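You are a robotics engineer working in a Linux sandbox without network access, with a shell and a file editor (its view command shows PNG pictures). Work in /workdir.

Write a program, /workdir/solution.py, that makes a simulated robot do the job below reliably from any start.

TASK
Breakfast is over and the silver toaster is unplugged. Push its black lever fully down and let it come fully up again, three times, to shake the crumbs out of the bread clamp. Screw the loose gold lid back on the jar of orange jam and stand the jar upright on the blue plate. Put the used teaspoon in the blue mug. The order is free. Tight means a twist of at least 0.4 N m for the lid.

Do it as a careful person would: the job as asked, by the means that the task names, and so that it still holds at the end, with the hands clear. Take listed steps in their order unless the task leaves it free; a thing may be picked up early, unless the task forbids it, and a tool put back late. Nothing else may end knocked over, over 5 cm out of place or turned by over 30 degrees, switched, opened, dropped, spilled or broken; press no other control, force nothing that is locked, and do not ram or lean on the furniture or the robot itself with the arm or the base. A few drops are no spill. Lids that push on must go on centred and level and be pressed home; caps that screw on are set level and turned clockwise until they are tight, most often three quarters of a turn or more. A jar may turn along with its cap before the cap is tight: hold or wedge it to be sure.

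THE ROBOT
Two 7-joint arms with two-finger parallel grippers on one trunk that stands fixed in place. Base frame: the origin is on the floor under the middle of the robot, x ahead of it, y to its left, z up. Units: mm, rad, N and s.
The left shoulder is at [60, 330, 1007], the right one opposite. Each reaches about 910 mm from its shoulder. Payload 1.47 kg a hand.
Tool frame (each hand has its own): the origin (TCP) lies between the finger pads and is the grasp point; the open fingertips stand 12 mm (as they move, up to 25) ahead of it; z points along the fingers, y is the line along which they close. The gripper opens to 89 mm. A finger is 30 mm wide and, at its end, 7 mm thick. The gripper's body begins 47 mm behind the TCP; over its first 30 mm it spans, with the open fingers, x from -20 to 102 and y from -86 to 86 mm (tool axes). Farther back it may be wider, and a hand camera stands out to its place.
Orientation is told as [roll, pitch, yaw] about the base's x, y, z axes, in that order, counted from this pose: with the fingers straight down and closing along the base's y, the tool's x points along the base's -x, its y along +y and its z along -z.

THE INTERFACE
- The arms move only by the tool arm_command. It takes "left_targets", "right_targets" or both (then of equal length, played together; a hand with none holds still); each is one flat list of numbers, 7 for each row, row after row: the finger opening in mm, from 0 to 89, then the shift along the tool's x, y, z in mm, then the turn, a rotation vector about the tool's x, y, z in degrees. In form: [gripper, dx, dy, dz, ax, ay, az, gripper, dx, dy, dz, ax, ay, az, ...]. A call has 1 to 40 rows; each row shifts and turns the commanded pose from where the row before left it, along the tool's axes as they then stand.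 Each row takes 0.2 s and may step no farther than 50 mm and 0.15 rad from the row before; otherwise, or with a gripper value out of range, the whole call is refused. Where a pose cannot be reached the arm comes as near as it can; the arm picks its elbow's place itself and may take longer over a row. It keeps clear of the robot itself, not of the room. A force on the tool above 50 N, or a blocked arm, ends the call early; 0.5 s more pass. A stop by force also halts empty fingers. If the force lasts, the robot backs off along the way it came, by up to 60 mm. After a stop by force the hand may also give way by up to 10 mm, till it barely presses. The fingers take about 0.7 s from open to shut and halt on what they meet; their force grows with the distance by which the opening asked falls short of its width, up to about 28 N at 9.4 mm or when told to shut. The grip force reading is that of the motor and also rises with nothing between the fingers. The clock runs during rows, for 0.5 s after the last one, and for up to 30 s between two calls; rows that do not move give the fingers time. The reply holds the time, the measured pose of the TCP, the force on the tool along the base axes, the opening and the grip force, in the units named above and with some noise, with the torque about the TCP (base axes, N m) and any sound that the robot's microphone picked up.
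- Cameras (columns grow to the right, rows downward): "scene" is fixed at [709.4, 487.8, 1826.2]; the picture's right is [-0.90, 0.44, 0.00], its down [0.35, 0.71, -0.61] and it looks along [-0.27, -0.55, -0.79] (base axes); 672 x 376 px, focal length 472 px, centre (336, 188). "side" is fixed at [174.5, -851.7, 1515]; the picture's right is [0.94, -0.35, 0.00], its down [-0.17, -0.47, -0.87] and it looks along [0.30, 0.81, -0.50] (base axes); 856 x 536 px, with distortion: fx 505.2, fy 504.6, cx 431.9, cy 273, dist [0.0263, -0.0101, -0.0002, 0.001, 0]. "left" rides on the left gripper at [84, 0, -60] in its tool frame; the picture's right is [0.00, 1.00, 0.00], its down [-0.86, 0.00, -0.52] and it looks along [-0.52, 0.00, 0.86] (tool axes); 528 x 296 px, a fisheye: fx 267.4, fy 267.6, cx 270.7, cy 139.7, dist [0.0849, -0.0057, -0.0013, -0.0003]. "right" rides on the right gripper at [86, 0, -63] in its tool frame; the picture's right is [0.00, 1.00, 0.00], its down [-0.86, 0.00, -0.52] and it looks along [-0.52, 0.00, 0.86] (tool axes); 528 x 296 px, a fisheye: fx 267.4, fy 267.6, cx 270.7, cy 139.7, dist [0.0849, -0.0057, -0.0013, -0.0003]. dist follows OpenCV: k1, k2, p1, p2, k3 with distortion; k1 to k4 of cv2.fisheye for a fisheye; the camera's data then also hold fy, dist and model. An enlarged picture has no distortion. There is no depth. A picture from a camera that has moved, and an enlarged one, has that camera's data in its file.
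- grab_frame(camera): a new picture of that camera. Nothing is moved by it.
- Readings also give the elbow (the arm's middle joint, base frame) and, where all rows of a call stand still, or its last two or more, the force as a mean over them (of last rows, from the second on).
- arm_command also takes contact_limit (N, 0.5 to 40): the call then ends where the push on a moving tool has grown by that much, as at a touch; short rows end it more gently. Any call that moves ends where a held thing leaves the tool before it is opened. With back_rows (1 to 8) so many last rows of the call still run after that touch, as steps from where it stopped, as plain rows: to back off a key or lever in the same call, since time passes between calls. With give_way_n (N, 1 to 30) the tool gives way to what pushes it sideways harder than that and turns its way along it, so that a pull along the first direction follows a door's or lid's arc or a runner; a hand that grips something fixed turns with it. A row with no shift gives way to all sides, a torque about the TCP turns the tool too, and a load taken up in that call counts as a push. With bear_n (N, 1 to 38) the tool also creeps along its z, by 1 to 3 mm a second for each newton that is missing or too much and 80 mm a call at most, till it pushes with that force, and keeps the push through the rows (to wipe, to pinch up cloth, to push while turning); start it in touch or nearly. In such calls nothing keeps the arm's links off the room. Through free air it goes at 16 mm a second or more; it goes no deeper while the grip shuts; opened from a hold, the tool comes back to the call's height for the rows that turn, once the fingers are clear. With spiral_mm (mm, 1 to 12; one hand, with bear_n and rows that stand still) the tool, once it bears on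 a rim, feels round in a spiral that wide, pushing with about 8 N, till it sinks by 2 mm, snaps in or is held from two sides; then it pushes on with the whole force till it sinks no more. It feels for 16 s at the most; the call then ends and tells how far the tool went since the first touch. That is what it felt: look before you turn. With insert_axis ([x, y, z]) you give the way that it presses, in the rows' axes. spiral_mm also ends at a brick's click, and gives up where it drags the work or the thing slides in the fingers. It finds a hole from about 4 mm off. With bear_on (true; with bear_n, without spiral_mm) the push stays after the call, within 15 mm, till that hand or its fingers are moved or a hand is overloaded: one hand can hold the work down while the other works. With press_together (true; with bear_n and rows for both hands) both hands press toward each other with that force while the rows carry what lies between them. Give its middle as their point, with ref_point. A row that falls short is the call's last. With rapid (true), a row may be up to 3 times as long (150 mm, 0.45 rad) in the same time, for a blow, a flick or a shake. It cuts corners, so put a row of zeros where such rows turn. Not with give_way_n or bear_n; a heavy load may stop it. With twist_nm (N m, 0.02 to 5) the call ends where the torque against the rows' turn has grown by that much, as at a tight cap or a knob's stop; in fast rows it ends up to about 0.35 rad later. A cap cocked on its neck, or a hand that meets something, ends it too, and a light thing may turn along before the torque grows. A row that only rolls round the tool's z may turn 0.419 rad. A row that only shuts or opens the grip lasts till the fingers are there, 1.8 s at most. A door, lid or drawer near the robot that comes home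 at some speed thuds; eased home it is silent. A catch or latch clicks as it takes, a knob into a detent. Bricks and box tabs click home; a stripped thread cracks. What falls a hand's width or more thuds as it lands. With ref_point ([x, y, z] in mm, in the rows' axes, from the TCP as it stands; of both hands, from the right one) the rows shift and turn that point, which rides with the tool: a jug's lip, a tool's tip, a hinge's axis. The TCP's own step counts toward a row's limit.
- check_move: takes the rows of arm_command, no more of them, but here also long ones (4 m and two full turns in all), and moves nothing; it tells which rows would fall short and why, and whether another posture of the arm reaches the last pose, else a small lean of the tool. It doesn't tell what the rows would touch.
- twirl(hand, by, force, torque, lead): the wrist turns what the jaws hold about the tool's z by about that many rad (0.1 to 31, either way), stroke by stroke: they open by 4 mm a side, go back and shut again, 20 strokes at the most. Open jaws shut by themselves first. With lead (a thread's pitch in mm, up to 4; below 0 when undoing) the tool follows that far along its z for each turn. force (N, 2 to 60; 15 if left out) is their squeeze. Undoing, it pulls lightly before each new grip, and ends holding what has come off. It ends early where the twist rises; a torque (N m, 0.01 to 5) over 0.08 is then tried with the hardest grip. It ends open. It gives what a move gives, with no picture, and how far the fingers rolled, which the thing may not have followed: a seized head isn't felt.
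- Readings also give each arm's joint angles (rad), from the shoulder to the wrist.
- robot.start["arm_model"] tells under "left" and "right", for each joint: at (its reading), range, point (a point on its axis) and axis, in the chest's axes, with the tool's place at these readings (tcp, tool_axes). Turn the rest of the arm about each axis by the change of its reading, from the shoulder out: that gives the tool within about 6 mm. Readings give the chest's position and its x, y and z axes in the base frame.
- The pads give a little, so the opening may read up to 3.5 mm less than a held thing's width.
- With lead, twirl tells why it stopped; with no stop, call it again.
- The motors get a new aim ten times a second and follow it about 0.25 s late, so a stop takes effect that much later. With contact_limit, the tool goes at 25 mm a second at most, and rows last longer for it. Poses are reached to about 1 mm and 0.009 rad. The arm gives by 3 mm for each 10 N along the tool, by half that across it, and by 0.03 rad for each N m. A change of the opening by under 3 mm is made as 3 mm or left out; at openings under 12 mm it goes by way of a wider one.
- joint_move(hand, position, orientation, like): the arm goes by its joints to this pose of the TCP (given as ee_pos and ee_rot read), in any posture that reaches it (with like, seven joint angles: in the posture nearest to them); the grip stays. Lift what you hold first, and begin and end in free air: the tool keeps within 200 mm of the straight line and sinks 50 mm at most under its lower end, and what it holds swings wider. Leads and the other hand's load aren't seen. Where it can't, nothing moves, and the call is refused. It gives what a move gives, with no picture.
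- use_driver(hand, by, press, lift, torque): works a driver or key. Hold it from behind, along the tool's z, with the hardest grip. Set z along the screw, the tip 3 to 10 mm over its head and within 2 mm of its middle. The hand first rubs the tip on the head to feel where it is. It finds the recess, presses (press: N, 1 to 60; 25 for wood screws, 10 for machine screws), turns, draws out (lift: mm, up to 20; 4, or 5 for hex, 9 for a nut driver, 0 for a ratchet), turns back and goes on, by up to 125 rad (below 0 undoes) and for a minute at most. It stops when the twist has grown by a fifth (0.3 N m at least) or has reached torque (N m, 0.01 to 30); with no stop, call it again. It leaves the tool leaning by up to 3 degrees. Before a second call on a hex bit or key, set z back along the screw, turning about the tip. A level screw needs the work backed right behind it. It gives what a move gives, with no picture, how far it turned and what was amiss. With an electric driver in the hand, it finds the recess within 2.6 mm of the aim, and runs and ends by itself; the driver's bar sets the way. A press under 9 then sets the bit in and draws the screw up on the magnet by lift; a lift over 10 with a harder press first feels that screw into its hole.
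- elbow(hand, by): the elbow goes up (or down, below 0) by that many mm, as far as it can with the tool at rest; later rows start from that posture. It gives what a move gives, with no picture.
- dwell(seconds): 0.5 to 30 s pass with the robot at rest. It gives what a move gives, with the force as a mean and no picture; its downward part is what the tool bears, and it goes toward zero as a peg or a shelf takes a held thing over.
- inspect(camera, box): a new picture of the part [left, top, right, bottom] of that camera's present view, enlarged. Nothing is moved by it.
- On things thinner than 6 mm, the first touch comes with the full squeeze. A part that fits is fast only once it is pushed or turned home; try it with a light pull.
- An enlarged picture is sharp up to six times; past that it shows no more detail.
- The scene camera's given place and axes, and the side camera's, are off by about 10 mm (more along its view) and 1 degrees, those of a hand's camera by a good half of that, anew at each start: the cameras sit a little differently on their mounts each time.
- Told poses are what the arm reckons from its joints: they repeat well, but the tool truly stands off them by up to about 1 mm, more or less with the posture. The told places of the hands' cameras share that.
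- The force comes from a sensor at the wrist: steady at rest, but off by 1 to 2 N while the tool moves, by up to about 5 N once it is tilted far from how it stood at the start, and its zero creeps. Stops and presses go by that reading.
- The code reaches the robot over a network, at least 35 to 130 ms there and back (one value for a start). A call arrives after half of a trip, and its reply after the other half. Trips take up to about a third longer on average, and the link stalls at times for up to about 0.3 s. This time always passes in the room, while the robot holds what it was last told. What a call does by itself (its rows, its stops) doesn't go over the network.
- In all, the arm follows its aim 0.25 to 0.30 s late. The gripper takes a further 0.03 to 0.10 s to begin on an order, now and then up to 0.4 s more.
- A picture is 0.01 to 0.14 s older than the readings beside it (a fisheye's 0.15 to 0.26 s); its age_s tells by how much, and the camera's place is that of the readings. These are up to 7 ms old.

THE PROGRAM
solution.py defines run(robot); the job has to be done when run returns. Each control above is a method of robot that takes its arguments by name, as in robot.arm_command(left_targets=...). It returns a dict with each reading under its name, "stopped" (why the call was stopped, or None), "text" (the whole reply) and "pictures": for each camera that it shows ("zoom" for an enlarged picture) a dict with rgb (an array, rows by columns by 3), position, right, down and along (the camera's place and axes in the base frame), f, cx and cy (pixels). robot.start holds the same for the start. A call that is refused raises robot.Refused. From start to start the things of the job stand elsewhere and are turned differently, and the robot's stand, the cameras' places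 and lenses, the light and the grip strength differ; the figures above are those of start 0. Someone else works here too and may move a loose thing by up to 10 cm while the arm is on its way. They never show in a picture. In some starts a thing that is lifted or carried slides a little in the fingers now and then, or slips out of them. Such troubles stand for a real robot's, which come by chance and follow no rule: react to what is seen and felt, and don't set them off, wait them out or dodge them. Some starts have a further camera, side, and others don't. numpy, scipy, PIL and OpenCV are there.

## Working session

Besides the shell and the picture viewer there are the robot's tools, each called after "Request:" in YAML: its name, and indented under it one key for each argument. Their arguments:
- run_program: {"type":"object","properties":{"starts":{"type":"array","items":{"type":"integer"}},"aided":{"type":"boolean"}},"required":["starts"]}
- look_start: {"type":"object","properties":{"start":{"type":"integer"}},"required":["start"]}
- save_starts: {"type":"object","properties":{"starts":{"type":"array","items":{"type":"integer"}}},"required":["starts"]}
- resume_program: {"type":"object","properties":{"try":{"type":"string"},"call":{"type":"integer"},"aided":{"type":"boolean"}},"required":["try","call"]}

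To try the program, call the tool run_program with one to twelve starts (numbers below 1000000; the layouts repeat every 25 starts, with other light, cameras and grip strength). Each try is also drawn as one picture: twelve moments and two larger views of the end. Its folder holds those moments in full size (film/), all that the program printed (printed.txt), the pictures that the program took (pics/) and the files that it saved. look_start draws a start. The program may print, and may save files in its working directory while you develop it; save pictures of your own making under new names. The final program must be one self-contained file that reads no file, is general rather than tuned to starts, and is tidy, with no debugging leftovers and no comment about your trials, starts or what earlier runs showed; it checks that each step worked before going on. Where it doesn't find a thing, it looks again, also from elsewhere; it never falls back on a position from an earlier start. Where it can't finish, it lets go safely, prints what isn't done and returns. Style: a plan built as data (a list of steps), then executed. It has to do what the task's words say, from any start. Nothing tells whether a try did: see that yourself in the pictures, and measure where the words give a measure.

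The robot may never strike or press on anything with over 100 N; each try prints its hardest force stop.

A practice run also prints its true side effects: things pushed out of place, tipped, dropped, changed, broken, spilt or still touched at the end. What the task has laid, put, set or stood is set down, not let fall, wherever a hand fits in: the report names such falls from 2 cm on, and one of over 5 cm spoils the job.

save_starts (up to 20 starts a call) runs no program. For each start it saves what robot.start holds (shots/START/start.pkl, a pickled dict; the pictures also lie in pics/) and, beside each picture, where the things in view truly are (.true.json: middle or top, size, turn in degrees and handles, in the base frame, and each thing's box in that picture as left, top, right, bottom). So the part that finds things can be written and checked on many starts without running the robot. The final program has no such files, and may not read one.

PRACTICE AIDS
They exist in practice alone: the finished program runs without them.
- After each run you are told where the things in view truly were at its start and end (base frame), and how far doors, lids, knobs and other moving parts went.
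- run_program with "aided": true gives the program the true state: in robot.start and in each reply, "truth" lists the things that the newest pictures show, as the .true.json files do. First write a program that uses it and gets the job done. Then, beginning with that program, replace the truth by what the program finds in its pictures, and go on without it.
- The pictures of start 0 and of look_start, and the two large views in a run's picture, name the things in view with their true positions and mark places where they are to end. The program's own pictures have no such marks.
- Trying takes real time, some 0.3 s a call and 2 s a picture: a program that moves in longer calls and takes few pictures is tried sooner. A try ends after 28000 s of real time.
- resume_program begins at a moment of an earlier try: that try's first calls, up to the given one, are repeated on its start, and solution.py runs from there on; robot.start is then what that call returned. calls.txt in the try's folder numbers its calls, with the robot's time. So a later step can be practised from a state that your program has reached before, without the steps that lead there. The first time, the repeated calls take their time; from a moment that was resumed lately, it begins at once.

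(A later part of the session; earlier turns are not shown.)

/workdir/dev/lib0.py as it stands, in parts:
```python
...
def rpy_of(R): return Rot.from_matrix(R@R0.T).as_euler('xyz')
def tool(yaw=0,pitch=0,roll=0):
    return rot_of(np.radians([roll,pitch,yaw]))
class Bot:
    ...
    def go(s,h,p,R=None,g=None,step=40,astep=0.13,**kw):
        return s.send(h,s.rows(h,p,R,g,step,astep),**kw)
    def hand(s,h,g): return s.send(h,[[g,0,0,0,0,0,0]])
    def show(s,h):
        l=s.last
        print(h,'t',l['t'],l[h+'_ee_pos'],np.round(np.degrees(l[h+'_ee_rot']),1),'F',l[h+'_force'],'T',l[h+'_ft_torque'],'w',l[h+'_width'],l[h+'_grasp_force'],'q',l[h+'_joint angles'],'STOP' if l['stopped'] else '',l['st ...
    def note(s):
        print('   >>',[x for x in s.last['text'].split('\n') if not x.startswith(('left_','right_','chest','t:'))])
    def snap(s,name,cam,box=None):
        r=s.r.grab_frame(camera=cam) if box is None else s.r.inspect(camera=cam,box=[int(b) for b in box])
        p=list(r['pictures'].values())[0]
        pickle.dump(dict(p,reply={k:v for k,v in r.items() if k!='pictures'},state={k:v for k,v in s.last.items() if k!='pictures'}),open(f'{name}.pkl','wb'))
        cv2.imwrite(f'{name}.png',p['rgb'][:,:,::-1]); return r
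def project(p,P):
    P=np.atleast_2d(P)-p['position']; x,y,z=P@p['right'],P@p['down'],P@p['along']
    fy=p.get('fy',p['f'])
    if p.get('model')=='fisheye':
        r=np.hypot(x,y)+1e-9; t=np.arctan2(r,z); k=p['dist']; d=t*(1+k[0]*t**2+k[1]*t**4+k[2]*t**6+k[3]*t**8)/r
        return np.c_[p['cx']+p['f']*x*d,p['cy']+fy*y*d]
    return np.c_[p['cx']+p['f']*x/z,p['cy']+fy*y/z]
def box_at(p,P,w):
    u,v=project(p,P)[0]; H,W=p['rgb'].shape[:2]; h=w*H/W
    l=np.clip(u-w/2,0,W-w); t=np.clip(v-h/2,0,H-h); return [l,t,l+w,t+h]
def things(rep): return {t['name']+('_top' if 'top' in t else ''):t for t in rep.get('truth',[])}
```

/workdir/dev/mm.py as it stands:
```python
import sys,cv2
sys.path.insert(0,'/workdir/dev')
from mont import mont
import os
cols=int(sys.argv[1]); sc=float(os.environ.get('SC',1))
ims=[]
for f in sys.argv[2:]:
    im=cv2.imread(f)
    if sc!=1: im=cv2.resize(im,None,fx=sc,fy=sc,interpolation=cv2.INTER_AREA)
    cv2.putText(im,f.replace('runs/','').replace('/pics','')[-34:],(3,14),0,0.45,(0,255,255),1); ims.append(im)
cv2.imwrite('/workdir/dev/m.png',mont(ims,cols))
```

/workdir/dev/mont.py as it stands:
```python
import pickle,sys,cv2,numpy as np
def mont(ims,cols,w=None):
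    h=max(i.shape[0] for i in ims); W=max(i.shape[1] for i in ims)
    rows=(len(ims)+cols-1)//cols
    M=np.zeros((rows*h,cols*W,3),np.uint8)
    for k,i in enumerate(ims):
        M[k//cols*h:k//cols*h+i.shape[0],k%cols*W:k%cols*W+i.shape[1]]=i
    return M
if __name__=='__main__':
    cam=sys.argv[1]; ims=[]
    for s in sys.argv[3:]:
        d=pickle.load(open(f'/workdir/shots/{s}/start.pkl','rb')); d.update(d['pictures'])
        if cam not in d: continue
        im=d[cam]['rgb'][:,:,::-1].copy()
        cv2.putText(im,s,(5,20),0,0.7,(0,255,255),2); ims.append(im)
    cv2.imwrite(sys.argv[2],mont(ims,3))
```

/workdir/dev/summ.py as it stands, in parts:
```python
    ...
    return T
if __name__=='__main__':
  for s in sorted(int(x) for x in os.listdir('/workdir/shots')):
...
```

```bash
cd /workdir; cat $(ls -d runs/* | tail -1)/printed.txt | cut -c1-400
```

```text
left t 2.0 [350.1, 350.4, 1249.8] [-0.1  0.1 -0.2] F [0.1, -0.2, -0.1] T [0.04, 0.01, 0.01] w 88.8 0.0 q [0.48, -0.464, -0.325, 1.604, -0.154, 1.977, -3.016]  
right t 5.4 [499.8, 20.1, 1120.1] [  0.1  -0.1 -90.1] F [-0.1, 0.2, -0.3] T [-0.03, -0.02, 0.0] w 88.8 0.1 q [0.775, 0.356, -0.141, 1.141, 0.045, 1.648, -0.923]  
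right t 7.0 [499.9, 20.9, 981.9] [  0.2   0.  -90. ] F [-0.6, 0.1, 0.6] T [0.0, -0.07, 0.01] w 88.8 0.0 q [0.771, 0.305, -0.115, 1.611, 0.035, 1.225, -0.92]  
right t 8.6 [499.1, 19.4, 936.7] [  0.   0. -90.] F [-0.2, -0.4, -0.2] T [0.06, -0.04, 0.01] w 88.8 0.1 q [0.81, 0.333, -0.161, 1.703, 0.058, 1.11, -0.937]  
right t 10.3 [499.2, 19.3, 936.7] [ -0.2   0.1 -90. ] F [0.0, -0.2, -0.1] T [0.04, -0.01, 0.01] w 60.5 28.0 q [0.808, 0.333, -0.159, 1.702, 0.061, 1.112, -0.939]  
   >> ["right joints allow a turn about the tool's z of: [4.538, -2.269]"]
right t 11.9 [500.5, 20.1, 1079.6] [ -0.1  -0.1 -90. ] F [0.1, -0.3, 0.1] T [0.04, 0.01, 0.0] w 60.5 27.7 q [0.78, 0.319, -0.14, 1.312, 0.044, 1.517, -0.927]  
   >> ["right joints allow a turn about the tool's z of: [4.189, -2.094]"]
right t 13.5 [552.6, -106.4, 1079.8] [ -0.1   0.  -89.9] F [-0.2, 0.0, -0.4] T [0.01, -0.03, 0.0] w 60.5 28.0 q [0.602, 0.232, -0.209, 1.433, 0.049, 1.484, -1.178]  
right t 14.5 [552.3, -107.1, 1047.7] [  0.1  -0.1 -90. ] F [0.1, -0.2, 0.0] T [0.02, 0.0, 0.0] w 60.5 27.4 q [0.602, 0.216, -0.202, 1.546, 0.042, 1.382, -1.175]  
   TRUTH {'apricot jam jar': ([552.0, -107.0, 966.0], 132.0, 0, [915.0, 1018.0]), 'lid': ([552.0, -106.0, 1034.0], -90.0, 0, [1026.0, 1041.0])}
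right t 17.7 [551.9, -107.4, 1031.7] [  0.1   0.  -90. ] F [0.3, -0.1, 0.0] T [0.07, -0.04, 0.0] w 60.5 28.2 q [0.6, 0.213, -0.199, 1.595, 0.042, 1.335, -1.175] STOP stopped in row 12 (right hand): the force on the tool changed by as much as was asked; the commanded pose now lies on the row's line, as far along as the tool got
   >> ["right joints allow a turn about the tool's z of: [4.363, -1.92]", "stopped in row 12 (right hand): the force on the tool changed by as much as was asked; the commanded pose now lies on the row's line, as far along as the tool got"]
   TRUTH {'apricot jam jar': ([552.0, -107.0, 966.0], 132.0, 0, [915.0, 1018.0]), 'lid': ([552.0, -107.0, 1017.0], -90.0, 0, [1010.0, 1025.0])}
right t 19.0 [551.9, -107.4, 1031.7] [  0.   0. -90.] F [0.0, -0.3, 0.2] T [0.06, 0.02, 0.02] w 60.5 28.2 q [0.6, 0.215, -0.199, 1.593, 0.042, 1.337, -1.176]  
right t 22.7 [552.0, -106.9, 1031.8] [ 0.  -0.1 15. ] F [-0.3, 0.0, 0.3] T [0.02, 0.0, -0.05] w 60.5 27.9 q [0.433, 0.211, -0.009, 1.593, 0.002, 1.335, -2.979]  
   >> ["right joints allow a turn about the tool's z of: [6.109, 0.0]"]
   TRUTH {'apricot jam jar': ([551.0, -108.0, 966.0], -126.0, 0, [915.0, 1018.0]), 'lid': ([551.0, -108.0, 1018.0], 15.0, 0, [1011.0, 1025.0])}
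right t 24.1 [552.1, -107.4, 1031.4] [  0.   -0.2 -14.9] F [-2.2, -1.4, 8.5] T [-0.09, 0.18, 0.06] w 60.5 27.5 q [0.461, 0.209, -0.042, 1.597, 0.007, 1.332, -2.463]  
   >> ["right joints allow a turn about the tool's z of: [5.585, -0.524]"]
   TRUTH {'apricot jam jar': ([551.0, -108.0, 966.0], -126.0, 0, [915.0, 1018.0]), 'lid': ([551.0, -108.0, 1017.0], -15.0, 0, [1010.0, 1024.0])}
right t 25.5 [552.7, -107.4, 1031.0] [  0.   -0.2 -45. ] F [-0.8, -1.4, 6.8] T [-0.09, 0.14, 0.06] w 60.5 28.4 q [0.49, 0.213, -0.075, 1.595, 0.012, 1.333, -1.941]  
   >> ["right joints allow a turn about the tool's z of: [5.061, -1.047]"]
   TRUTH {'apricot jam jar': ([552.0, -107.0, 966.0], -128.0, 0, [915.0, 1018.0]), 'lid': ([552.0, -107.0, 1017.0], -45.0, 0, [1010.0, 1024.0])}
right t 27.0 [552.3, -107.1, 1030.7] [  0.1  -0.2 -74.9] F [-1.4, -0.6, 7.1] T [-0.12, 0.14, 0.07] w 60.5 27.9 q [0.52, 0.213, -0.106, 1.595, 0.021, 1.333, -1.424]  
   >> ["right joints allow a turn about the tool's z of: [4.538, -1.571]"]
   TRUTH {'apricot jam jar': ([553.0, -107.0, 966.0], -130.0, 0, [915.0, 1018.0]), 'lid': ([552.0, -107.0, 1017.0], -75.0, 0, [1009.0, 1024.0])}
right t 28.4 [552.0, -107.1, 1030.2] [ 2.000e-01 -1.000e-01 -1.047e+02] F [-2.3, -1.0, 7.3] T [-0.05, 0.08, 0.06] w 60.5 27.9 q [0.55, 0.213, -0.14, 1.597, 0.028, 1.332, -0.908]  
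   >> ["right joints allow a turn about the tool's z of: [4.014, -2.094]"]
   TRUTH {'apricot jam jar': ([553.0, -106.0, 966.0], -130.0, 0, [915.0, 1018.0]), 'lid': ([553.0, -106.0, 1016.0], -105.0, 0, [1009.0, 1023.0])}
right t 29.8 [552.1, -106.2, 1030.2] [ 2.000e-01  1.000e-01 -1.346e+02] F [-2.7, 0.0, 7.2] T [-0.03, 0.13, 0.03] w 60.5 28.4 q [0.579, 0.215, -0.173, 1.599, 0.035, 1.328, -0.389]  
   >> ["right joints allow a turn about the tool's z of: [3.491, -2.618]"]
   TRUTH {'apricot jam jar': ([553.0, -106.0, 966.0], -132.0, 0, [915.0, 1018.0]), 'lid': ([553.0, -106.0, 1016.0], -135.0, 0, [1009.0, 1023.0])}
right t 31.2 [553.0, -106.8, 1029.7] [   0.     0.5 -164.8] F [0.4, 0.3, 7.7] T [-0.17, -0.01, 0.04] w 60.5 27.8 q [0.609, 0.213, -0.208, 1.604, 0.044, 1.319, 0.131]  
   >> ["right joints allow a turn about the tool's z of: [2.967, -3.142]"]
   TRUTH {'apricot jam jar': ([555.0, -107.0, 967.0], -136.0, 0, [915.0, 1018.0]), 'lid': ([555.0, -107.0, 1016.0], -165.0, 0, [1009.0, 1023.0])}
right t 32.6 [554.0, -106.2, 1029.3] [ -0.3   0.5 165.2] F [0.8, 0.4, 8.0] T [-0.26, 0.01, 0.06] w 60.5 28.1 q [0.639, 0.216, -0.243, 1.602, 0.052, 1.319, 0.646]  
   >> ["right joints allow a turn about the tool's z of: [2.443, -3.665]"]
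   TRUTH {'apricot jam jar': ([555.0, -107.0, 967.0], -138.0, 0, [915.0, 1018.0]), 'lid': ([555.0, -107.0, 1015.0], 165.0, 0, [1008.0, 1023.0])}
right t 34.0 [554.2, -106.1, 1029.0] [ -0.5   0.3 135.2] F [1.5, 0.7, 8.0] T [-0.08, 0.01, 0.06] w 60.5 27.9 q [0.67, 0.218, -0.279, 1.602, 0.061, 1.318, 1.166]  
   >> ["right joints allow a turn about the tool's z of: [1.92, -4.189]"]
   TRUTH {'apricot jam jar': ([556.0, -107.0, 967.0], -139.0, 0, [915.0, 1018.0]), 'lid': ([555.0, -107.0, 1015.0], 135.0, 0, [1008.0, 1022.0])}
right t 35.5 [554.1, -109.0, 1029.0] [ -0.5   0.2 105.1] F [1.9, -3.2, 8.5] T [-0.15, 0.05, 0.09] w 60.5 28.1 q [0.702, 0.22, -0.318, 1.604, 0.065, 1.321, 1.682]  
   >> ["right joints allow a turn about the tool's z of: [1.396, -4.712]"]
   TRUTH {'apricot jam jar': ([555.0, -111.0, 967.0], -150.0, 0, [915.0, 1019.0]), 'lid': ([555.0, -111.0, 1015.0], 105.0, 0, [1008.0, 1022.0])}
right t 36.9 [552.7, -107.5, 1028.8] [-0.2 -0.2 75.2] F [-0.8, -2.4, 9.1] T [-0.05, 0.24, 0.12] w 60.5 27.7 q [0.735, 0.223, -0.354, 1.602, 0.082, 1.325, 2.197]  
   >> ["right joints allow a turn about the tool's z of: [0.873, -5.236]"]
   TRUTH {'apricot jam jar': ([553.0, -109.0, 966.0], -178.0, 0, [915.0, 1018.0]), 'lid': ([553.0, -109.0, 1015.0], 75.0, 0, [1008.0, 1022.0])}
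right t 38.3 [553.2, -107.0, 1028.8] [-0.2 -0.6 45.2] F [0.1, -0.4, 8.0] T [-0.06, 0.06, 0.08] w 60.5 28.4 q [0.77, 0.223, -0.394, 1.607, 0.089, 1.318, 2.717]  
   >> ["right joints allow a turn about the tool's z of: [0.349, -5.76]"]
   TRUTH {'apricot jam jar': ([553.0, -108.0, 966.0], 153.0, 0, [915.0, 1018.0]), 'lid': ([553.0, -108.0, 1015.0], 45.0, 0, [1008.0, 1022.0])}
right t 39.7 [553.6, -107.8, 1028.3] [ 0.3 -0.4 14.8] F [1.7, -0.2, 7.2] T [0.2, 0.03, 0.03] w 60.5 27.4 q [1.295, 0.37, -1.059, 1.595, 0.333, 1.365, 3.081]  
   >> ["right joints allow a turn about the tool's z of: [0.349, -6.283]"]
   TRUTH {'apricot jam jar': ([553.0, -109.0, 967.0], 125.0, 0, [915.0, 1018.0]), 'lid': ([553.0, -108.0, 1015.0], 15.0, 0, [1008.0, 1022.0])}
```

```bash
cd /workdir; cat > dev/kin.py <<'E'
import numpy as np
from scipy.spatial.transform import Rotation as Rot
def skew(a): return np.array([[0,-a[2],a[1]],[a[2],0,-a[0]],[-a[1],a[0],0.]])
class Kin:
    def __init__(s,start,h):
        m=start['arm_model'][h]; C=np.array(start['chest axes']).T; o=np.array(start['chest position'])
        s.q0=np.array(m['at']); s.lo,s.hi=np.array(m['range']).T
        s.pt=np.array(m['point'])@C.T+o; s.ax=np.array(m['axis'])@C.T; s.ax/=np.linalg.norm(s.ax,axis=1)[:,None]
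        s.tcp=C@m['tcp']+o; s.R=Rot.from_matrix(C@np.array(m['tool_axes']).T).as_matrix()
        s.K=[skew(a) for a in s.ax]; s.K2=[k@k for k in s.K]
    def fk(s,q):
        R=np.eye(3); t=np.zeros(3); P=np.empty((7,3)); A=np.empty((7,3))
        for i,d in enumerate(np.asarray(q)-s.q0):
            P[i]=R@s.pt[i]+t; A[i]=R@s.ax[i]
            R=R@(np.eye(3)+np.sin(d)*s.K[i]+(1-np.cos(d))*s.K2[i]); t=P[i]-R@s.pt[i]
        return R@s.tcp+t,R@s.R,P,A
    def ik(s,p,Rg,q,margin=0.1):
        q=np.array(q,float)
        for it in range(60):
            x,R,P,A=s.fk(q)
            e=np.r_[(p-x)/300,Rot.from_matrix(Rg@R.T).as_rotvec()]
            if np.abs(e).max()<1e-3: return q
            J=np.r_[np.cross(A,x-P).T/300,A.T]
            dq=J.T@np.linalg.solve(J@J.T+1e-3*np.eye(6),e)
            q=np.clip(q+dq*min(1,0.4/np.abs(dq).max()),s.lo+margin,s.hi-margin)
        return None
E
cat > dev/ov.py <<'E'
import sys; sys.path.insert(0,'dev')
from lib0 import *; from kin import *; from mont import mont
def spheres(k,q,h):
    x,R,P,A=k.fk(q); sg=1
    out=[]
    fa=A[4]*np.sign(A[4]@(P[4]-P[3]))
    for t in (0,80,160,240): out.append((P[4]-fa*t,42,(0,255,0)))
    out+=[(P[5]+A[5]*65,40,(0,0,255)),(P[5]-A[5]*65,40,(255,0,0)),(P[3],55,(255,255,0))]
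    for z in (150,200,247): out.append((x-R[:,2]*z,42,(0,255,255)))
    return out
ims=[]
for s,cam in((0,'scene'),(5,'scene'),(16,'scene'),(12,'scene'),(4,'scene'),(17,'scene'),(8,'scene'),(2,'scene'),(15,'scene')):
    d=pickle.load(open(f'shots/{s}/start.pkl','rb')); p=d['pictures'][cam]; im=p['rgb'][:,:,::-1].copy()
    for h in('left','right'):
        k=Kin(d,h)
        for c,r,col in spheres(k,k.q0,h):
            u=project(p,c)[0]; cv2.circle(im,tuple(int(a) for a in u),int(r*p['f']/((c-p['position'])@p['along'])),col,1)
    ims.append(im)
cv2.imwrite('dev/m.png',mont(ims,3))
E
python3 dev/ov.py
```

```text
(no output)
```

View /workdir/dev/m.png

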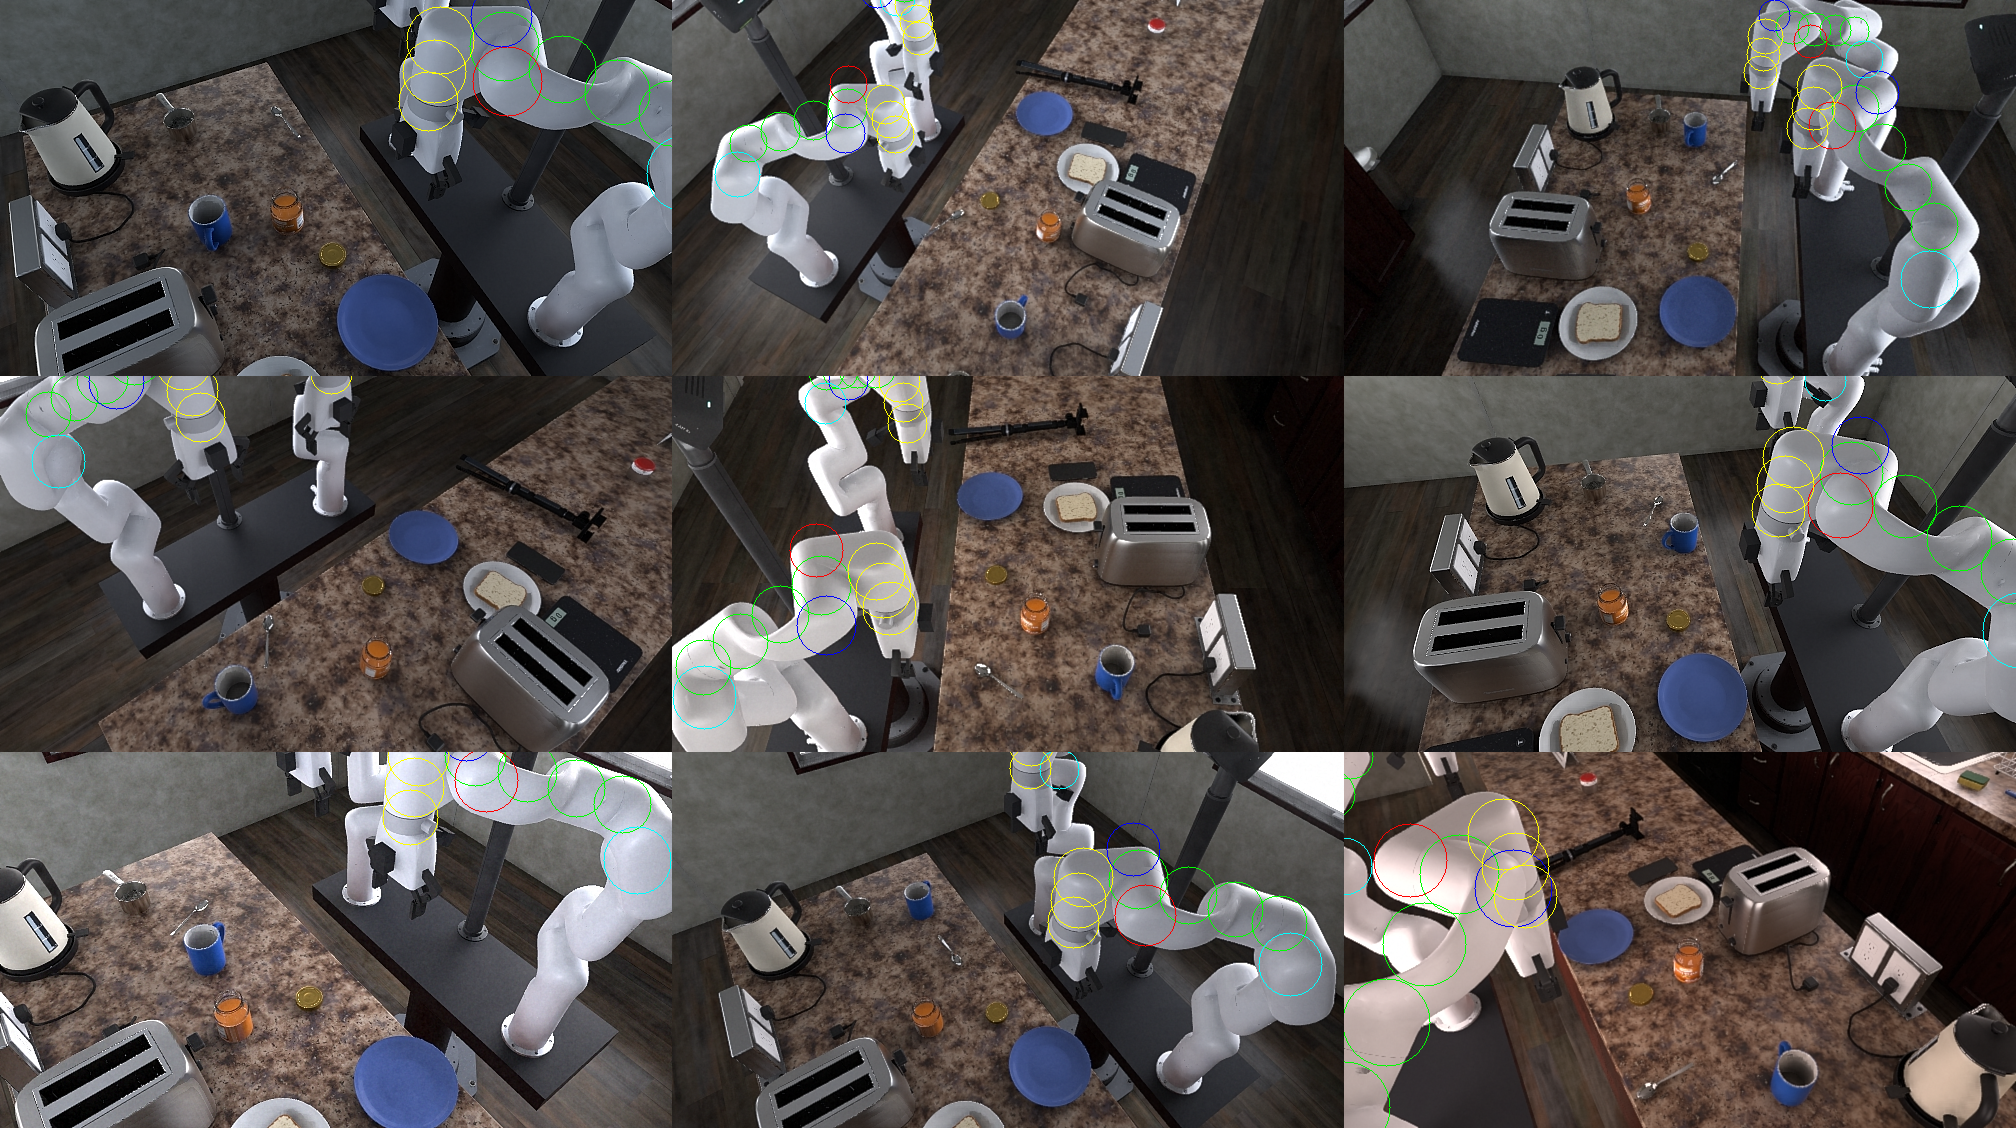

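```bash
cd /workdir; cat > dev/rect.py <<'E'
import sys; sys.path.insert(0,'dev')
from lib0 import *; from mont import mont
def rect(p,x0,x1,y0,y1,res,z=915):
    X,Y=np.meshgrid(np.arange(x1,x0,-res),np.arange(y1,y0,-res),indexing='ij')
    uv=project(p,np.c_[X.ravel(),Y.ravel(),np.full(X.size,z)]).astype('f4').reshape(*X.shape,2)
    return cv2.remap(p['rgb'],uv[...,0],uv[...,1],cv2.INTER_LINEAR)
if __name__=='__main__':
  ims=[]
  for s,c in((12,'scene'),(16,'scene')):
    d=pickle.load(open(f'shots/{s}/start.pkl','rb')); im=rect(d['pictures'][c],250,1200,-700,800,1.6)[:,:,::-1].copy()
    for x in range(300,1200,100): cv2.line(im,(0,int((1200-x)/1.6)),(2000,int((1200-x)/1.6)),(0,200,0),1); cv2.putText(im,str(x),(0,int((1200-x)/1.6)),0,.4,(0,255,255))
    for y in range(-600,800,100): cv2.line(im,(int((800-y)/1.6),0),(int((800-y)/1.6),2000),(0,200,0),1); cv2.putText(im,str(y),(int((800-y)/1.6),10),0,.4,(0,255,255))
    ims.append(im)
  cv2.imwrite('dev/m.png',mont(ims,2))
E
python3 dev/rect.py
cat > dev/hold.py <<'E'
import sys; sys.path.insert(0,'dev')
from lib0 import *; from kin import *
d=pickle.load(open('shots/0/start.pkl','rb'))
def aim(az,down,roll=0):
    az,down=np.radians([az,down]); z=np.array([np.cos(az)*np.cos(down),np.sin(az)*np.cos(down),-np.sin(down)])
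    y=np.array([np.sin(az),-np.cos(az),0]); x=np.cross(y,z)
    return np.c_[x,y,z]@Rot.from_euler('z',roll,degrees=True).as_matrix()
def spheres(k,q,h):
    x,R,P,A=k.fk(q); b=A[5]*(1 if h=='left' else -1)
    fa=A[4]*np.sign(A[4]@(P[4]-P[3])); w=P[5]
    return np.array([[*(w-b*25),45],[*(w+b*62),45],[*(w+b*68-fa*70),38],[*(w+b*30-fa*150),45],[*(w-fa*220),48],[*P[3],60],[*(x-R[:,2]*250),45]])
if __name__=='__main__':
  rng=np.random.default_rng(0)
  k=Kin(d,'left'); print(aim(0,0))
  for W in([480,0],[560,0],[560,80],[620,-60],[500,-100]):
    for az in(-10,-25,-40,-55,-70,-90):
        R=aim(az,6); p=np.array([*W,915+55.]); res={}
        for i in range(60):
            q=k.ik(p,R,rng.uniform(k.lo,k.hi)*[.5,.5,.5,1,1,1,1],0.15)
            if q is None: continue
            S=spheres(k,q,'left')[:6]
            dx=365-S[:,0]; dz=S[:,2]-915
            c=(np.where((dx>0)&(dz>0),np.hypot(dx,dz),np.maximum(dx,dz))-S[:,3]).min()
            key=q[5]>0
            if k.fk(q)[2][3][2]>1100 and abs(q[0])<2 and abs(q[2])<2 and c>res.get(key,(-999,))[0]: res[key]=(round(c),np.round(q,1).tolist())
        print(W,az,res.get(True),res.get(False))
E
python3 dev/hold.py
```

```text
[[ 0.  0.  1.]
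 [ 0. -1.  0.]
 [ 1.  0.  0.]]
[480, 0] -10 (132, [1.9, 0.0, -1.0, 2.5, -2.2, 1.0, 2.7]) (86, [0.6, 0.6, 0.5, 2.4, 0.8, -1.5, -0.4])
[480, 0] -25 (142, [-0.7, -0.5, 1.5, 2.5, -2.7, 0.7, -2.9]) (62, [0.1, 0.6, 0.8, 2.5, 0.4, -1.5, -0.5])
[480, 0] -40 None (32, [-0.4, 0.9, 1.2, 2.6, 0.0, -1.3, -0.9])
[480, 0] -55 (116, [0.7, -0.0, -0.2, 2.6, 2.6, 0.9, -2.8]) (-25, [0.7, 0.5, -0.3, 2.5, -0.6, -1.4, 0.2])
[480, 0] -70 (90, [-1.0, 0.2, 1.4, 2.5, 2.1, 0.9, -2.7]) (-40, [-0.4, 0.7, 0.7, 2.4, -1.1, -1.0, -0.0])
[480, 0] -90 (60, [-0.4, 0.3, 0.6, 2.3, 1.6, 1.2, -2.5]) (-39, [-0.6, 1.0, 0.9, 1.9, -2.0, -0.8, 0.7])
[560, 0] -10 (105, [-1.1, -0.8, 1.7, 2.2, -2.4, 0.4, -2.9]) (11, [0.2, 0.8, 0.8, 2.2, 0.6, -1.5, -0.6])
[560, 0] -25 (101, [-0.1, 0.2, 0.8, 2.4, -2.9, 0.8, 2.8]) (-10, [-0.1, 0.8, 0.9, 2.3, 0.3, -1.4, -0.6])
[560, 0] -40 None (-21, [-0.5, 1.1, 1.3, 2.4, -0.0, -1.1, -1.1])
[560, 0] -55 (103, [-0.9, 0.8, 1.4, 2.2, 2.5, 0.5, 2.9]) (-40, [-0.1, 0.6, 0.4, 2.3, -0.7, -1.1, -0.0])
[560, 0] -70 (73, [-0.4, 0.4, 0.8, 2.2, 2.0, 0.9, -2.6]) (-40, [0.7, 0.8, -0.6, 1.9, -0.9, -1.5, 0.6])
[560, 0] -90 (50, [-0.0, 0.4, 0.3, 2.0, 1.6, 1.3, -2.4]) (-34, [-0.2, 1.0, 0.6, 1.4, -1.9, -1.1, 0.8])
[560, 80] -10 (105, [1.5, 0.1, -0.9, 2.5, -2.6, 0.9, 2.9]) (5, [0.3, 0.5, 0.5, 2.4, 0.5, -1.4, -0.3])
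[560, 80] -25 None (-24, [-1.6, -1.0, 1.9, 2.5, -0.0, -1.3, 0.9])
[560, 80] -40 (103, [-1.1, 0.5, 1.5, 2.4, 2.7, 0.7, 2.9]) (-27, [-0.8, 1.1, 1.3, 2.6, -0.2, -1.0, -1.0])
[560, 80] -55 (103, [-1.1, 1.0, 1.5, 2.3, 2.3, 0.3, 2.9]) (-40, [-0.4, 0.6, 0.5, 2.3, -1.0, -1.1, 0.0])
[560, 80] -70 (70, [-1.0, 0.6, 1.3, 2.3, 1.6, 0.7, -2.6]) (-42, [0.3, 0.7, -0.4, 2.0, -1.2, -1.5, 0.5])
[560, 80] -90 (51, [-0.0, 0.4, 0.1, 2.0, 1.5, 1.5, -2.4]) (-33, [-0.4, 1.0, 0.6, 1.5, -2.0, -1.2, 0.8])
[620, -60] -10 (95, [1.8, 1.0, -1.3, 1.8, -2.3, 0.2, -2.9]) (-42, [1.4, 0.9, -0.6, 1.9, 0.9, -0.8, -0.0])
[620, -60] -25 (101, [0.5, 0.4, 0.2, 2.0, -2.8, 0.7, 2.8]) (-24, [-1.6, -1.2, 1.9, 2.1, 0.1, -0.9, 1.0])
[620, -60] -40 None (-32, [1.3, 1.0, -1.0, 2.0, -0.2, -1.2, 0.9])
[620, -60] -55 (103, [-0.5, 0.8, 1.2, 1.9, 2.5, 0.4, 2.9]) (-41, [0.7, 0.8, -0.5, 1.9, -0.6, -1.2, 0.6])
[620, -60] -70 (74, [-0.3, 0.7, 0.9, 1.9, 1.9, 0.6, -2.7]) (-31, [0.7, 1.0, -0.7, 1.5, -0.8, -1.4, 0.9])
[620, -60] -90 (40, [0.2, 0.6, 0.2, 1.7, 1.6, 1.2, -2.3]) None
[500, -100] -10 (109, [0.4, 0.3, 0.6, 2.2, -2.2, 1.2, 2.5]) (72, [0.6, 0.8, 0.7, 1.9, 0.9, -1.5, -0.7])
[500, -100] -25 (114, [1.5, 0.2, -0.6, 2.2, -2.5, 0.8, 2.9]) (48, [0.4, 0.8, 0.7, 2.2, 0.5, -1.4, -0.6])
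[500, -100] -40 None (19, [-0.1, 1.1, 1.2, 2.3, 0.1, -1.3, -1.0])
[500, -100] -55 (110, [0.8, 0.2, -0.1, 2.3, 2.8, 0.8, -2.9]) (-27, [0.8, 0.6, -0.2, 2.3, -0.4, -1.2, 0.2])
[500, -100] -70 (103, [-0.6, 0.9, 1.4, 2.1, 2.3, 0.3, 2.9]) (-38, [1.1, 0.8, -0.8, 2.0, -0.6, -1.5, 0.7])
[500, -100] -90 (61, [-0.3, 0.5, 0.9, 2.1, 1.6, 0.9, -2.5]) (-38, [0.7, 0.9, -0.4, 1.7, -1.1, -1.5, 0.7])
```

View /workdir/dev/m.png

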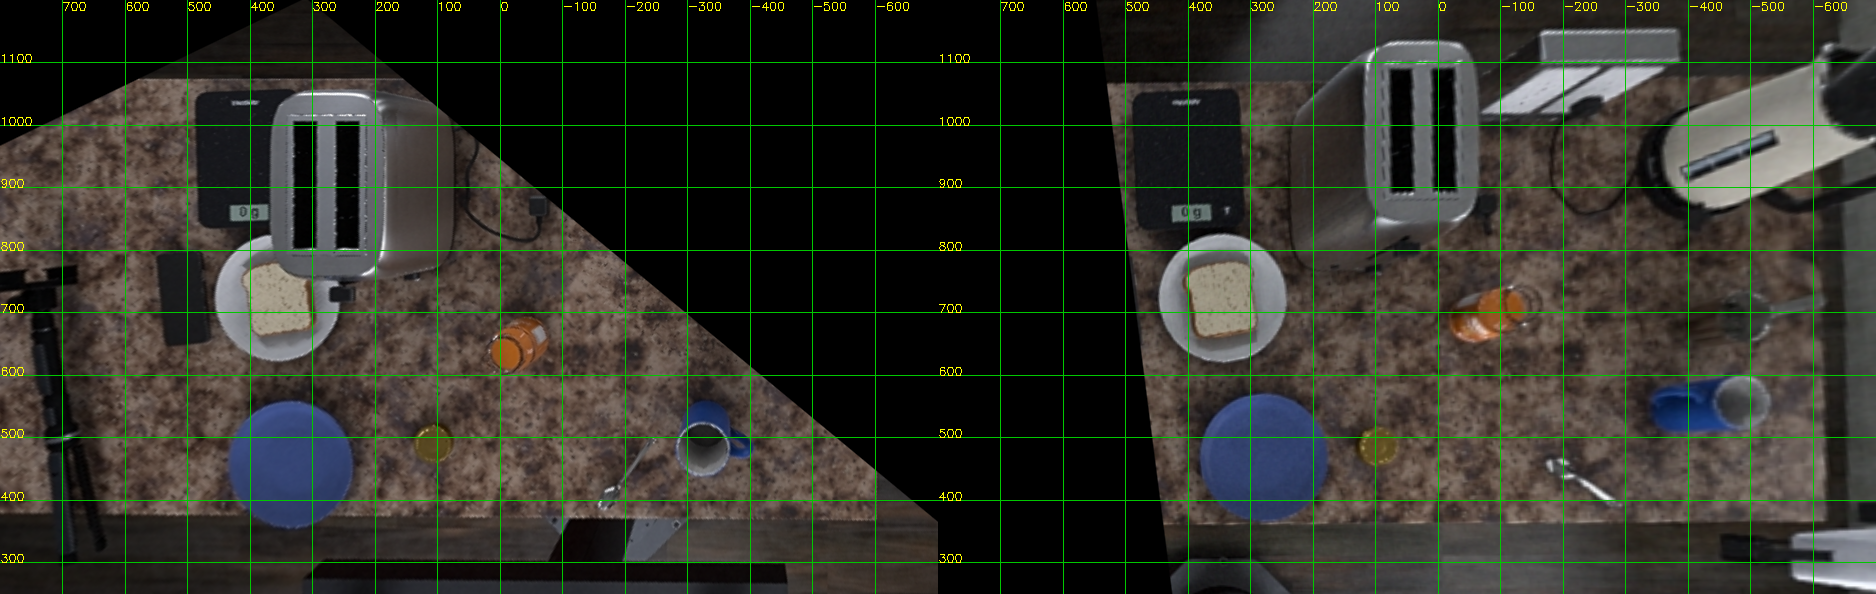

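```bash
cd /workdir; cat >> dev/lib0.py <<'E'
def aim(az,down,roll=0):
    az,down=np.radians([az,down]); z=np.array([np.cos(az)*np.cos(down),np.sin(az)*np.cos(down),-np.sin(down)])
    y=np.array([np.sin(az),-np.cos(az),0]); x=np.cross(y,z)
    return np.c_[x,y,z]@Rot.from_euler('z',roll,degrees=True).as_matrix()
def tofile():
    import sys; sys.stdout=open('log.txt','w',buffering=1); np.set_printoptions(suppress=True)
def jm(b,h,p,R,like=None):
    kw={} if like is None else dict(like=[float(x) for x in like])
    b.last=b.r.joint_move(hand=h,position=[float(x) for x in p],orientation=[float(x) for x in rpy_of(R)],**kw); b.show(h); b.note()
E
cat > dev/e3.py <<'E'
def run(robot):
    tofile()
    b=Bot(robot); T=things(robot.start); S=robot.start['pictures']
    lid=np.array(T['lid']['centre']); jar=np.array(T['apricot jam jar']['centre'])
    def tr(name):
        r=b.snap(name,'side',box_at(S['side'],[jar[0],jar[1],1030],260)); t=things(r)
        print('   TRUTH',{k[-3:]:(v['centre'],v.get('yaw'),v.get('tilt'),v.get('foot_top_z')) for k,v in t.items() if 'jar' in k or 'lid' in k})
    RL=aim(-70,5); pl=np.array([jar[0],jar[1],915+56])-RL[:,2]*6
    jm(b,'left',pl-RL[:,2]*350+[60,0,200],RL,[0,0.2,0.3,2.1,1.9,1.0,-2.6])
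    h='right'; R=tool(-90)
    b.go(h,[lid[0],lid[1],1120],R)
    b.go(h,[lid[0],lid[1],980],R)
    b.go(h,[lid[0],lid[1],937.5],R,step=15)
    b.hand(h,0)
    b.go(h,[lid[0],lid[1],1150],R)
    b.go(h,[jar[0],jar[1]-150,1150],tool(-210))
    b.go('left',pl-RL[:,2]*80+[0,0,100],RL)
    b.go('left',pl-RL[:,2]*80,RL); b.snap('pre','left')
    b.go('left',pl,RL,step=15); tr('s0')
    b.hand('left',0); tr('s1')
    b.go(h,[jar[0],jar[1],1100]);b.note()
    b.go(h,[jar[0],jar[1],1045]); b.note(); tr('s2'); b.snap('over','left'); b.snap('overz','left',[130,0,410,160])
    b.go(h,[jar[0],jar[1],1020],step=2,contact_limit=5); b.note(); tr('s3');b.snap('on','left'); b.snap('onz','left',[130,0,410,160])
    print(robot.check_move(right_targets=[0,0,0,0,0,0,-10]*20)['text'])
    print(robot.check_move(right_targets=[0,0,0,0,0,0,10]*20)['text'])
    for i in range(3):
        b.last=robot.twirl(hand=h,by=7,force=25,torque=0.6,lead=4); b.show(h); b.show('left'); b.note(); tr(f't{i}')
        b.snap(f'onz{i}','left',[130,0,410,160])
E
cat dev/lib0.py dev/e3.py > solution.py
cat > dev/log.sh <<'E'
#!/bin/bash
R=$(ls -d /workdir/runs/* | tail -1); echo $R; cut -c1-${1:-330} $R/log.txt
E
chmod +x dev/log.sh
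```

```text
(no output)
```

Request:
run_program:
  starts: [0]
  aided: true

```text
start 0: the program ran to its end; ended at 111 s after 34 calls; force stops 0; side effects: jam jar is still touched; picture: runs/005_start0/film.png
truly, at the start (base frame, mm): toaster lever middle [881.0, 70.0, 1041.0], slid to -0.0 (shut 0.0, open 76.0); apricot jam jar middle [552.0, -107.0, 966.0], turned 132.0 degrees; side plate top [470.0, 205.0, 921.0], turned -168.0 degrees; teaspoon middle [430.0, -412.0, 922.0], turned -80.0 degrees; mug blue top [713.0, -156.0, 922.0], turned 72.0 degrees; side plate middle [470.0, 205.0, 925.0], turned -168.0 degrees; lid middle [500.0, 20.0, 922.0], turned -90.0 degrees
truly, at the end (base frame, mm): toaster lever middle [881.0, 70.0, 1041.0], slid to -0.0 (shut 0.0, open 76.0); apricot jam jar middle [553.0, -108.0, 967.0], turned 126.0 degrees; side plate top [470.0, 205.0, 921.0], turned -168.0 degrees; teaspoon middle [430.0, -412.0, 922.0], turned -80.0 degrees; mug blue top [713.0, -156.0, 922.0], turned 72.0 degrees; lid middle [553.0, -108.0, 1015.0], turned -127.0 degrees; mug middle [718.0, -139.0, 962.0], turned 72.0 degrees; toaster browning dial middle [772.0, 40.0, 953.0], turned to 100.0 degrees (shut 0.0, open 250.0); toaster cancel button middle [775.0, 100.0, 953.0], slid to -0.0 (shut 0.0, open 2.0); side plate middle [470.0, 205.0, 925.0], turned -168.0 degrees; toaster plug middle [880.0, -151.0, 927.0], turned -90.0 degrees; toaster cord middle [898.0, -76.0, 949.0]; toaster middle [912.0, 70.0, 1010.0], turned -90.0 degrees; slice of bread middle [733.0, 264.0, 928.0]; side plate middle [734.0, 265.0, 925.0], turned -90.0 degrees; kettle cord middle [921.0, -310.0, 921.0]
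truly, parts that move: toaster lever slides from 0 (shut) to 76 (open) mm: -0 at the start, -0 to -0 on the way, -0 at the end; toaster cancel button slides from 0 (shut) to 2 (open) mm: -0 at the start, -0 to -0 on the way, -0 at the end; toaster browning dial turns from 0 (shut) to 250 (open) degrees: 100 at the start, 100 to 100 on the way, 100 at the end; third tripod leg turns from 0 (shut) to 52 (open) degrees: 2.7 at the start, 2.7 to 2.7 on the way, 2.7 at the end; second tripod leg turns from 0 (shut) to 52 (open) degrees: 2.2 at the start, 2.2 to 2.2 on the way, 2.2 at the end; kettle switch turns from 0 (shut) to 14 (open) degrees: 0 at the start, 0 to 0 on the way, 0 at the end
```

```bash
cd /workdir; dev/log.sh 700
```

```text
/workdir/runs/005_start0
left t 2.5 [490.4, 226.3, 1201.5] [  3.3  85.  113. ] F [0.0, -0.1, 0.3] T [0.1, -0.02, 0.03] w 88.8 0.0 q [-0.422, -0.342, 0.063, 2.279, 1.503, 1.564, -1.934]  
   >> []
right t 5.9 [501.0, 19.6, 1120.7] [ -0.1   0.2 -90.1] F [0.1, -0.2, -0.6] T [0.03, 0.01, 0.01] w 88.8 0.0 q [0.77, 0.358, -0.141, 1.138, 0.052, 1.649, -0.929]  
right t 7.4 [499.7, 19.6, 981.0] [  0.   -0.1 -90. ] F [0.4, 0.0, 0.7] T [0.0, 0.03, 0.0] w 88.8 0.1 q [0.77, 0.305, -0.115, 1.613, 0.035, 1.227, -0.922]  
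right t 8.6 [499.4, 20.2, 936.7] [  0.1  -0.2 -90. ] F [0.0, -0.3, 0.1] T [0.04, 0.0, 0.01] w 88.8 0.1 q [0.819, 0.337, -0.168, 1.7, 0.056, 1.112, -0.934]  
right t 10.4 [499.3, 20.1, 936.7] [  0.1  -0.2 -90. ] F [0.1, -0.3, 0.0] T [0.04, 0.01, 0.0] w 60.5 28.0 q [0.819, 0.335, -0.166, 1.702, 0.056, 1.11, -0.934]  
right t 12.3 [501.1, 19.8, 1149.1] [ -0.1   0.1 -90. ] F [0.1, -0.1, -0.6] T [0.02, 0.0, 0.0] w 60.5 27.7 q [0.756, 0.414, -0.138, 0.967, 0.059, 1.763, -0.93]  
right t 16.3 [552.0, -257.0, 1151.2] [  0.   -0.1 150.2] F [-0.4, 0.2, 0.0] T [-0.02, -0.06, 0.01] w 60.5 27.4 q [0.552, 0.133, -0.456, 1.365, 0.061, 1.658, 0.627]  
left t 18.6 [524.0, -25.8, 1077.6] [  2.2  85.  112.2] F [-0.1, 0.2, 0.2] T [0.08, -0.03, 0.02] w 88.8 0.1 q [-0.099, -0.031, 0.513, 2.26, 2.035, 0.941, -2.342]  
left t 19.8 [523.7, -27.1, 979.4] [ -1.4  85.2 108.6] F [-0.1, 0.1, 0.2] T [0.09, -0.03, 0.04] w 88.8 0.1 q [-0.082, 0.194, 0.497, 2.299, 2.126, 0.997, -2.642]  
left t 21.8 [550.3, -101.4, 971.3] [ -4.8  84.8 105.5] F [0.0, 0.3, 0.3] T [0.09, -0.02, 0.01] w 88.8 0.0 q [0.012, 0.403, 0.574, 2.059, 2.208, 0.81, -2.735]  
   TRUTH {'jar': ([552.0, -107.0, 966.0], 132.0, 0, [915.0, 1018.0]), 'lid': ([552.0, -257.0, 1136.0], 150.0, 0, [1129.0, 1144.0])}
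left t 23.5 [549.8, -101.4, 971.2] [ -5.3  84.8 105. ] F [-1.1, -1.5, 0.2] T [0.06, -0.05, 0.01] w 71.2 27.5 q [0.012, 0.403, 0.574, 2.061, 2.208, 0.812, -2.735]  
   TRUTH {'jar': ([553.0, -107.0, 967.0], 133.0, 0, [915.0, 1018.0]), 'lid': ([552.0, -257.0, 1136.0], 150.0, 0, [1129.0, 1144.0])}
right t 25.3 [553.0, -106.9, 1099.3] [ -0.1   0.2 150.2] F [0.0, 0.2, -0.5] T [-0.01, 0.0, 0.0] w 60.5 28.1 q [0.763, 0.253, -0.41, 1.368, 0.098, 1.538, 0.881]  
   >> ["right joints allow a turn about the tool's z of: [2.269, -4.014]"]
right t 26.4 [551.7, -107.8, 1045.8] [ -0.1   0.3 150.2] F [-0.2, 0.1, 0.6] T [-0.02, -0.03, 0.0] w 60.5 28.3 q [0.771, 0.223, -0.398, 1.559, 0.084, 1.374, 0.887]  
   >> ["right joints allow a turn about the tool's z of: [2.269, -4.014]"]
   TRUTH {'jar': ([553.0, -107.0, 966.0], 133.0, 0, [915.0, 1018.0]), 'lid': ([552.0, -108.0, 1031.0], 150.0, 1, [1024.0, 1038.0])}
right t 29.4 [552.1, -106.7, 1032.3] [  0.    0.2 150.2] F [-0.2, 0.1, 0.6] T [0.02, 0.01, 0.01] w 60.5 27.9 q [0.771, 0.227, -0.393, 1.592, 0.086, 1.339, 0.887] STOP stopped in row 10 (right hand): the force on the tool changed by as much as was asked; the commanded pose now lies on the row's line, as far along as the tool got
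   >> ["right joints allow a turn about the tool's z of: [2.269, -4.014]", "stopped in row 10 (right hand): the force on the tool changed by as much as was asked; the commanded pose now lies on the row's line, as far along as the tool got"]
   TRUTH {'jar': ([553.0, -107.0, 967.0], 132.0, 0, [915.0, 1018.0]), 'lid': ([553.0, -107.0, 1018.0], 150.0, 0, [1010.0, 1025.0])}
every row is in reach
right hand would fall short: row 17, 18, 19, 20 (row 17: joint 7 at its end (1 is at the shoulder); short by 0.0 mm and 0.122 rad; another posture of the arm reaches the last pose)
right t 63.4 [552.3, -107.8, 1032.1] [-0.5  0.  42.2] F [-0.1, 0.0, 0.0] T [0.01, -0.02, 0.01] w 75.2 0.0 q [0.764, 0.223, -0.384, 1.595, 0.077, 1.337, 2.775] STOP the twist at the wrist rose to the torque asked for
left t 63.4 [550.5, -100.9, 970.9] [ -2.8  85.  107.4] F [0.7, 0.6, 0.4] T [0.04, -0.01, 0.02] w 69.3 27.6 q [0.01, 0.405, 0.574, 2.059, 2.206, 0.815, -2.731] STOP the twist at the wrist rose to the torque asked for
   >> ['fingers rolled: 4.416', 'strokes: 5', 'stopped: the twist at the wrist rose to the torque asked for']
   TRUTH {'jar': ([554.0, -108.0, 967.0], 126.0, 0, [915.0, 1018.0]), 'lid': ([554.0, -108.0, 1015.0], -126.0, 0, [1007.0, 1022.0])}
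right t 98.8 [553.0, -109.1, 1034.7] [  -0.4    0.4 -153.5] F [1.3, -2.6, 0.9] T [0.19, 0.06, -0.03] w 88.4 0.1 q [0.48, 0.206, -0.07, 1.593, 0.021, 1.335, -0.056] STOP the twist at the wrist rose to the torque asked for
left t 98.8 [549.9, -100.6, 970.9] [ -3.2  85.3 107. ] F [-1.6, 1.3, 0.3] T [-0.14, -0.1, 0.08] w 69.3 27.9 q [0.01, 0.405, 0.572, 2.063, 2.211, 0.824, -2.738] STOP the twist at the wrist rose to the torque asked for
   >> ['fingers rolled: 0.017', 'strokes: 2', 'stopped: the twist at the wrist rose to the torque asked for']
   TRUTH {'jar': ([553.0, -108.0, 967.0], 126.0, 0, [915.0, 1018.0]), 'lid': ([553.0, -107.0, 1015.0], -126.0, 0, [1007.0, 1022.0])}
right t 110.9 [552.3, -108.2, 1034.9] [  -0.6    0.4 -155.9] F [-0.1, -0.2, -0.1] T [0.03, -0.01, 0.02] w 74.8 0.1 q [0.476, 0.206, -0.066, 1.593, 0.024, 1.337, -0.014] STOP the twist at the wrist rose to the torque asked for
left t 110.9 [549.8, -101.6, 970.8] [ -1.6  85.  108.5] F [-1.2, -0.2, 0.4] T [-0.01, 0.04, -0.07] w 69.3 27.8 q [0.01, 0.405, 0.574, 2.059, 2.204, 0.819, -2.73] STOP the twist at the wrist rose to the torque asked for
   >> ['fingers rolled: 0.017', 'strokes: 2', 'stopped: the twist at the wrist rose to the torque asked for']
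   TRUTH {'jar': ([553.0, -108.0, 967.0], 126.0, 0, [915.0, 1018.0]), 'lid': ([553.0, -108.0, 1015.0], -127.0, 0, [1007.0, 1022.0])}
```

```bash
cd /workdir; R=runs/005_start0; SC=0.75 python3 dev/mm.py 3 $R/s0.png $R/s2.png $R/t0.png $R/pre.png $R/over.png $R/on.png $R/overz.png $R/onz.png $R/onz0.png
```

```text
(no output)
```

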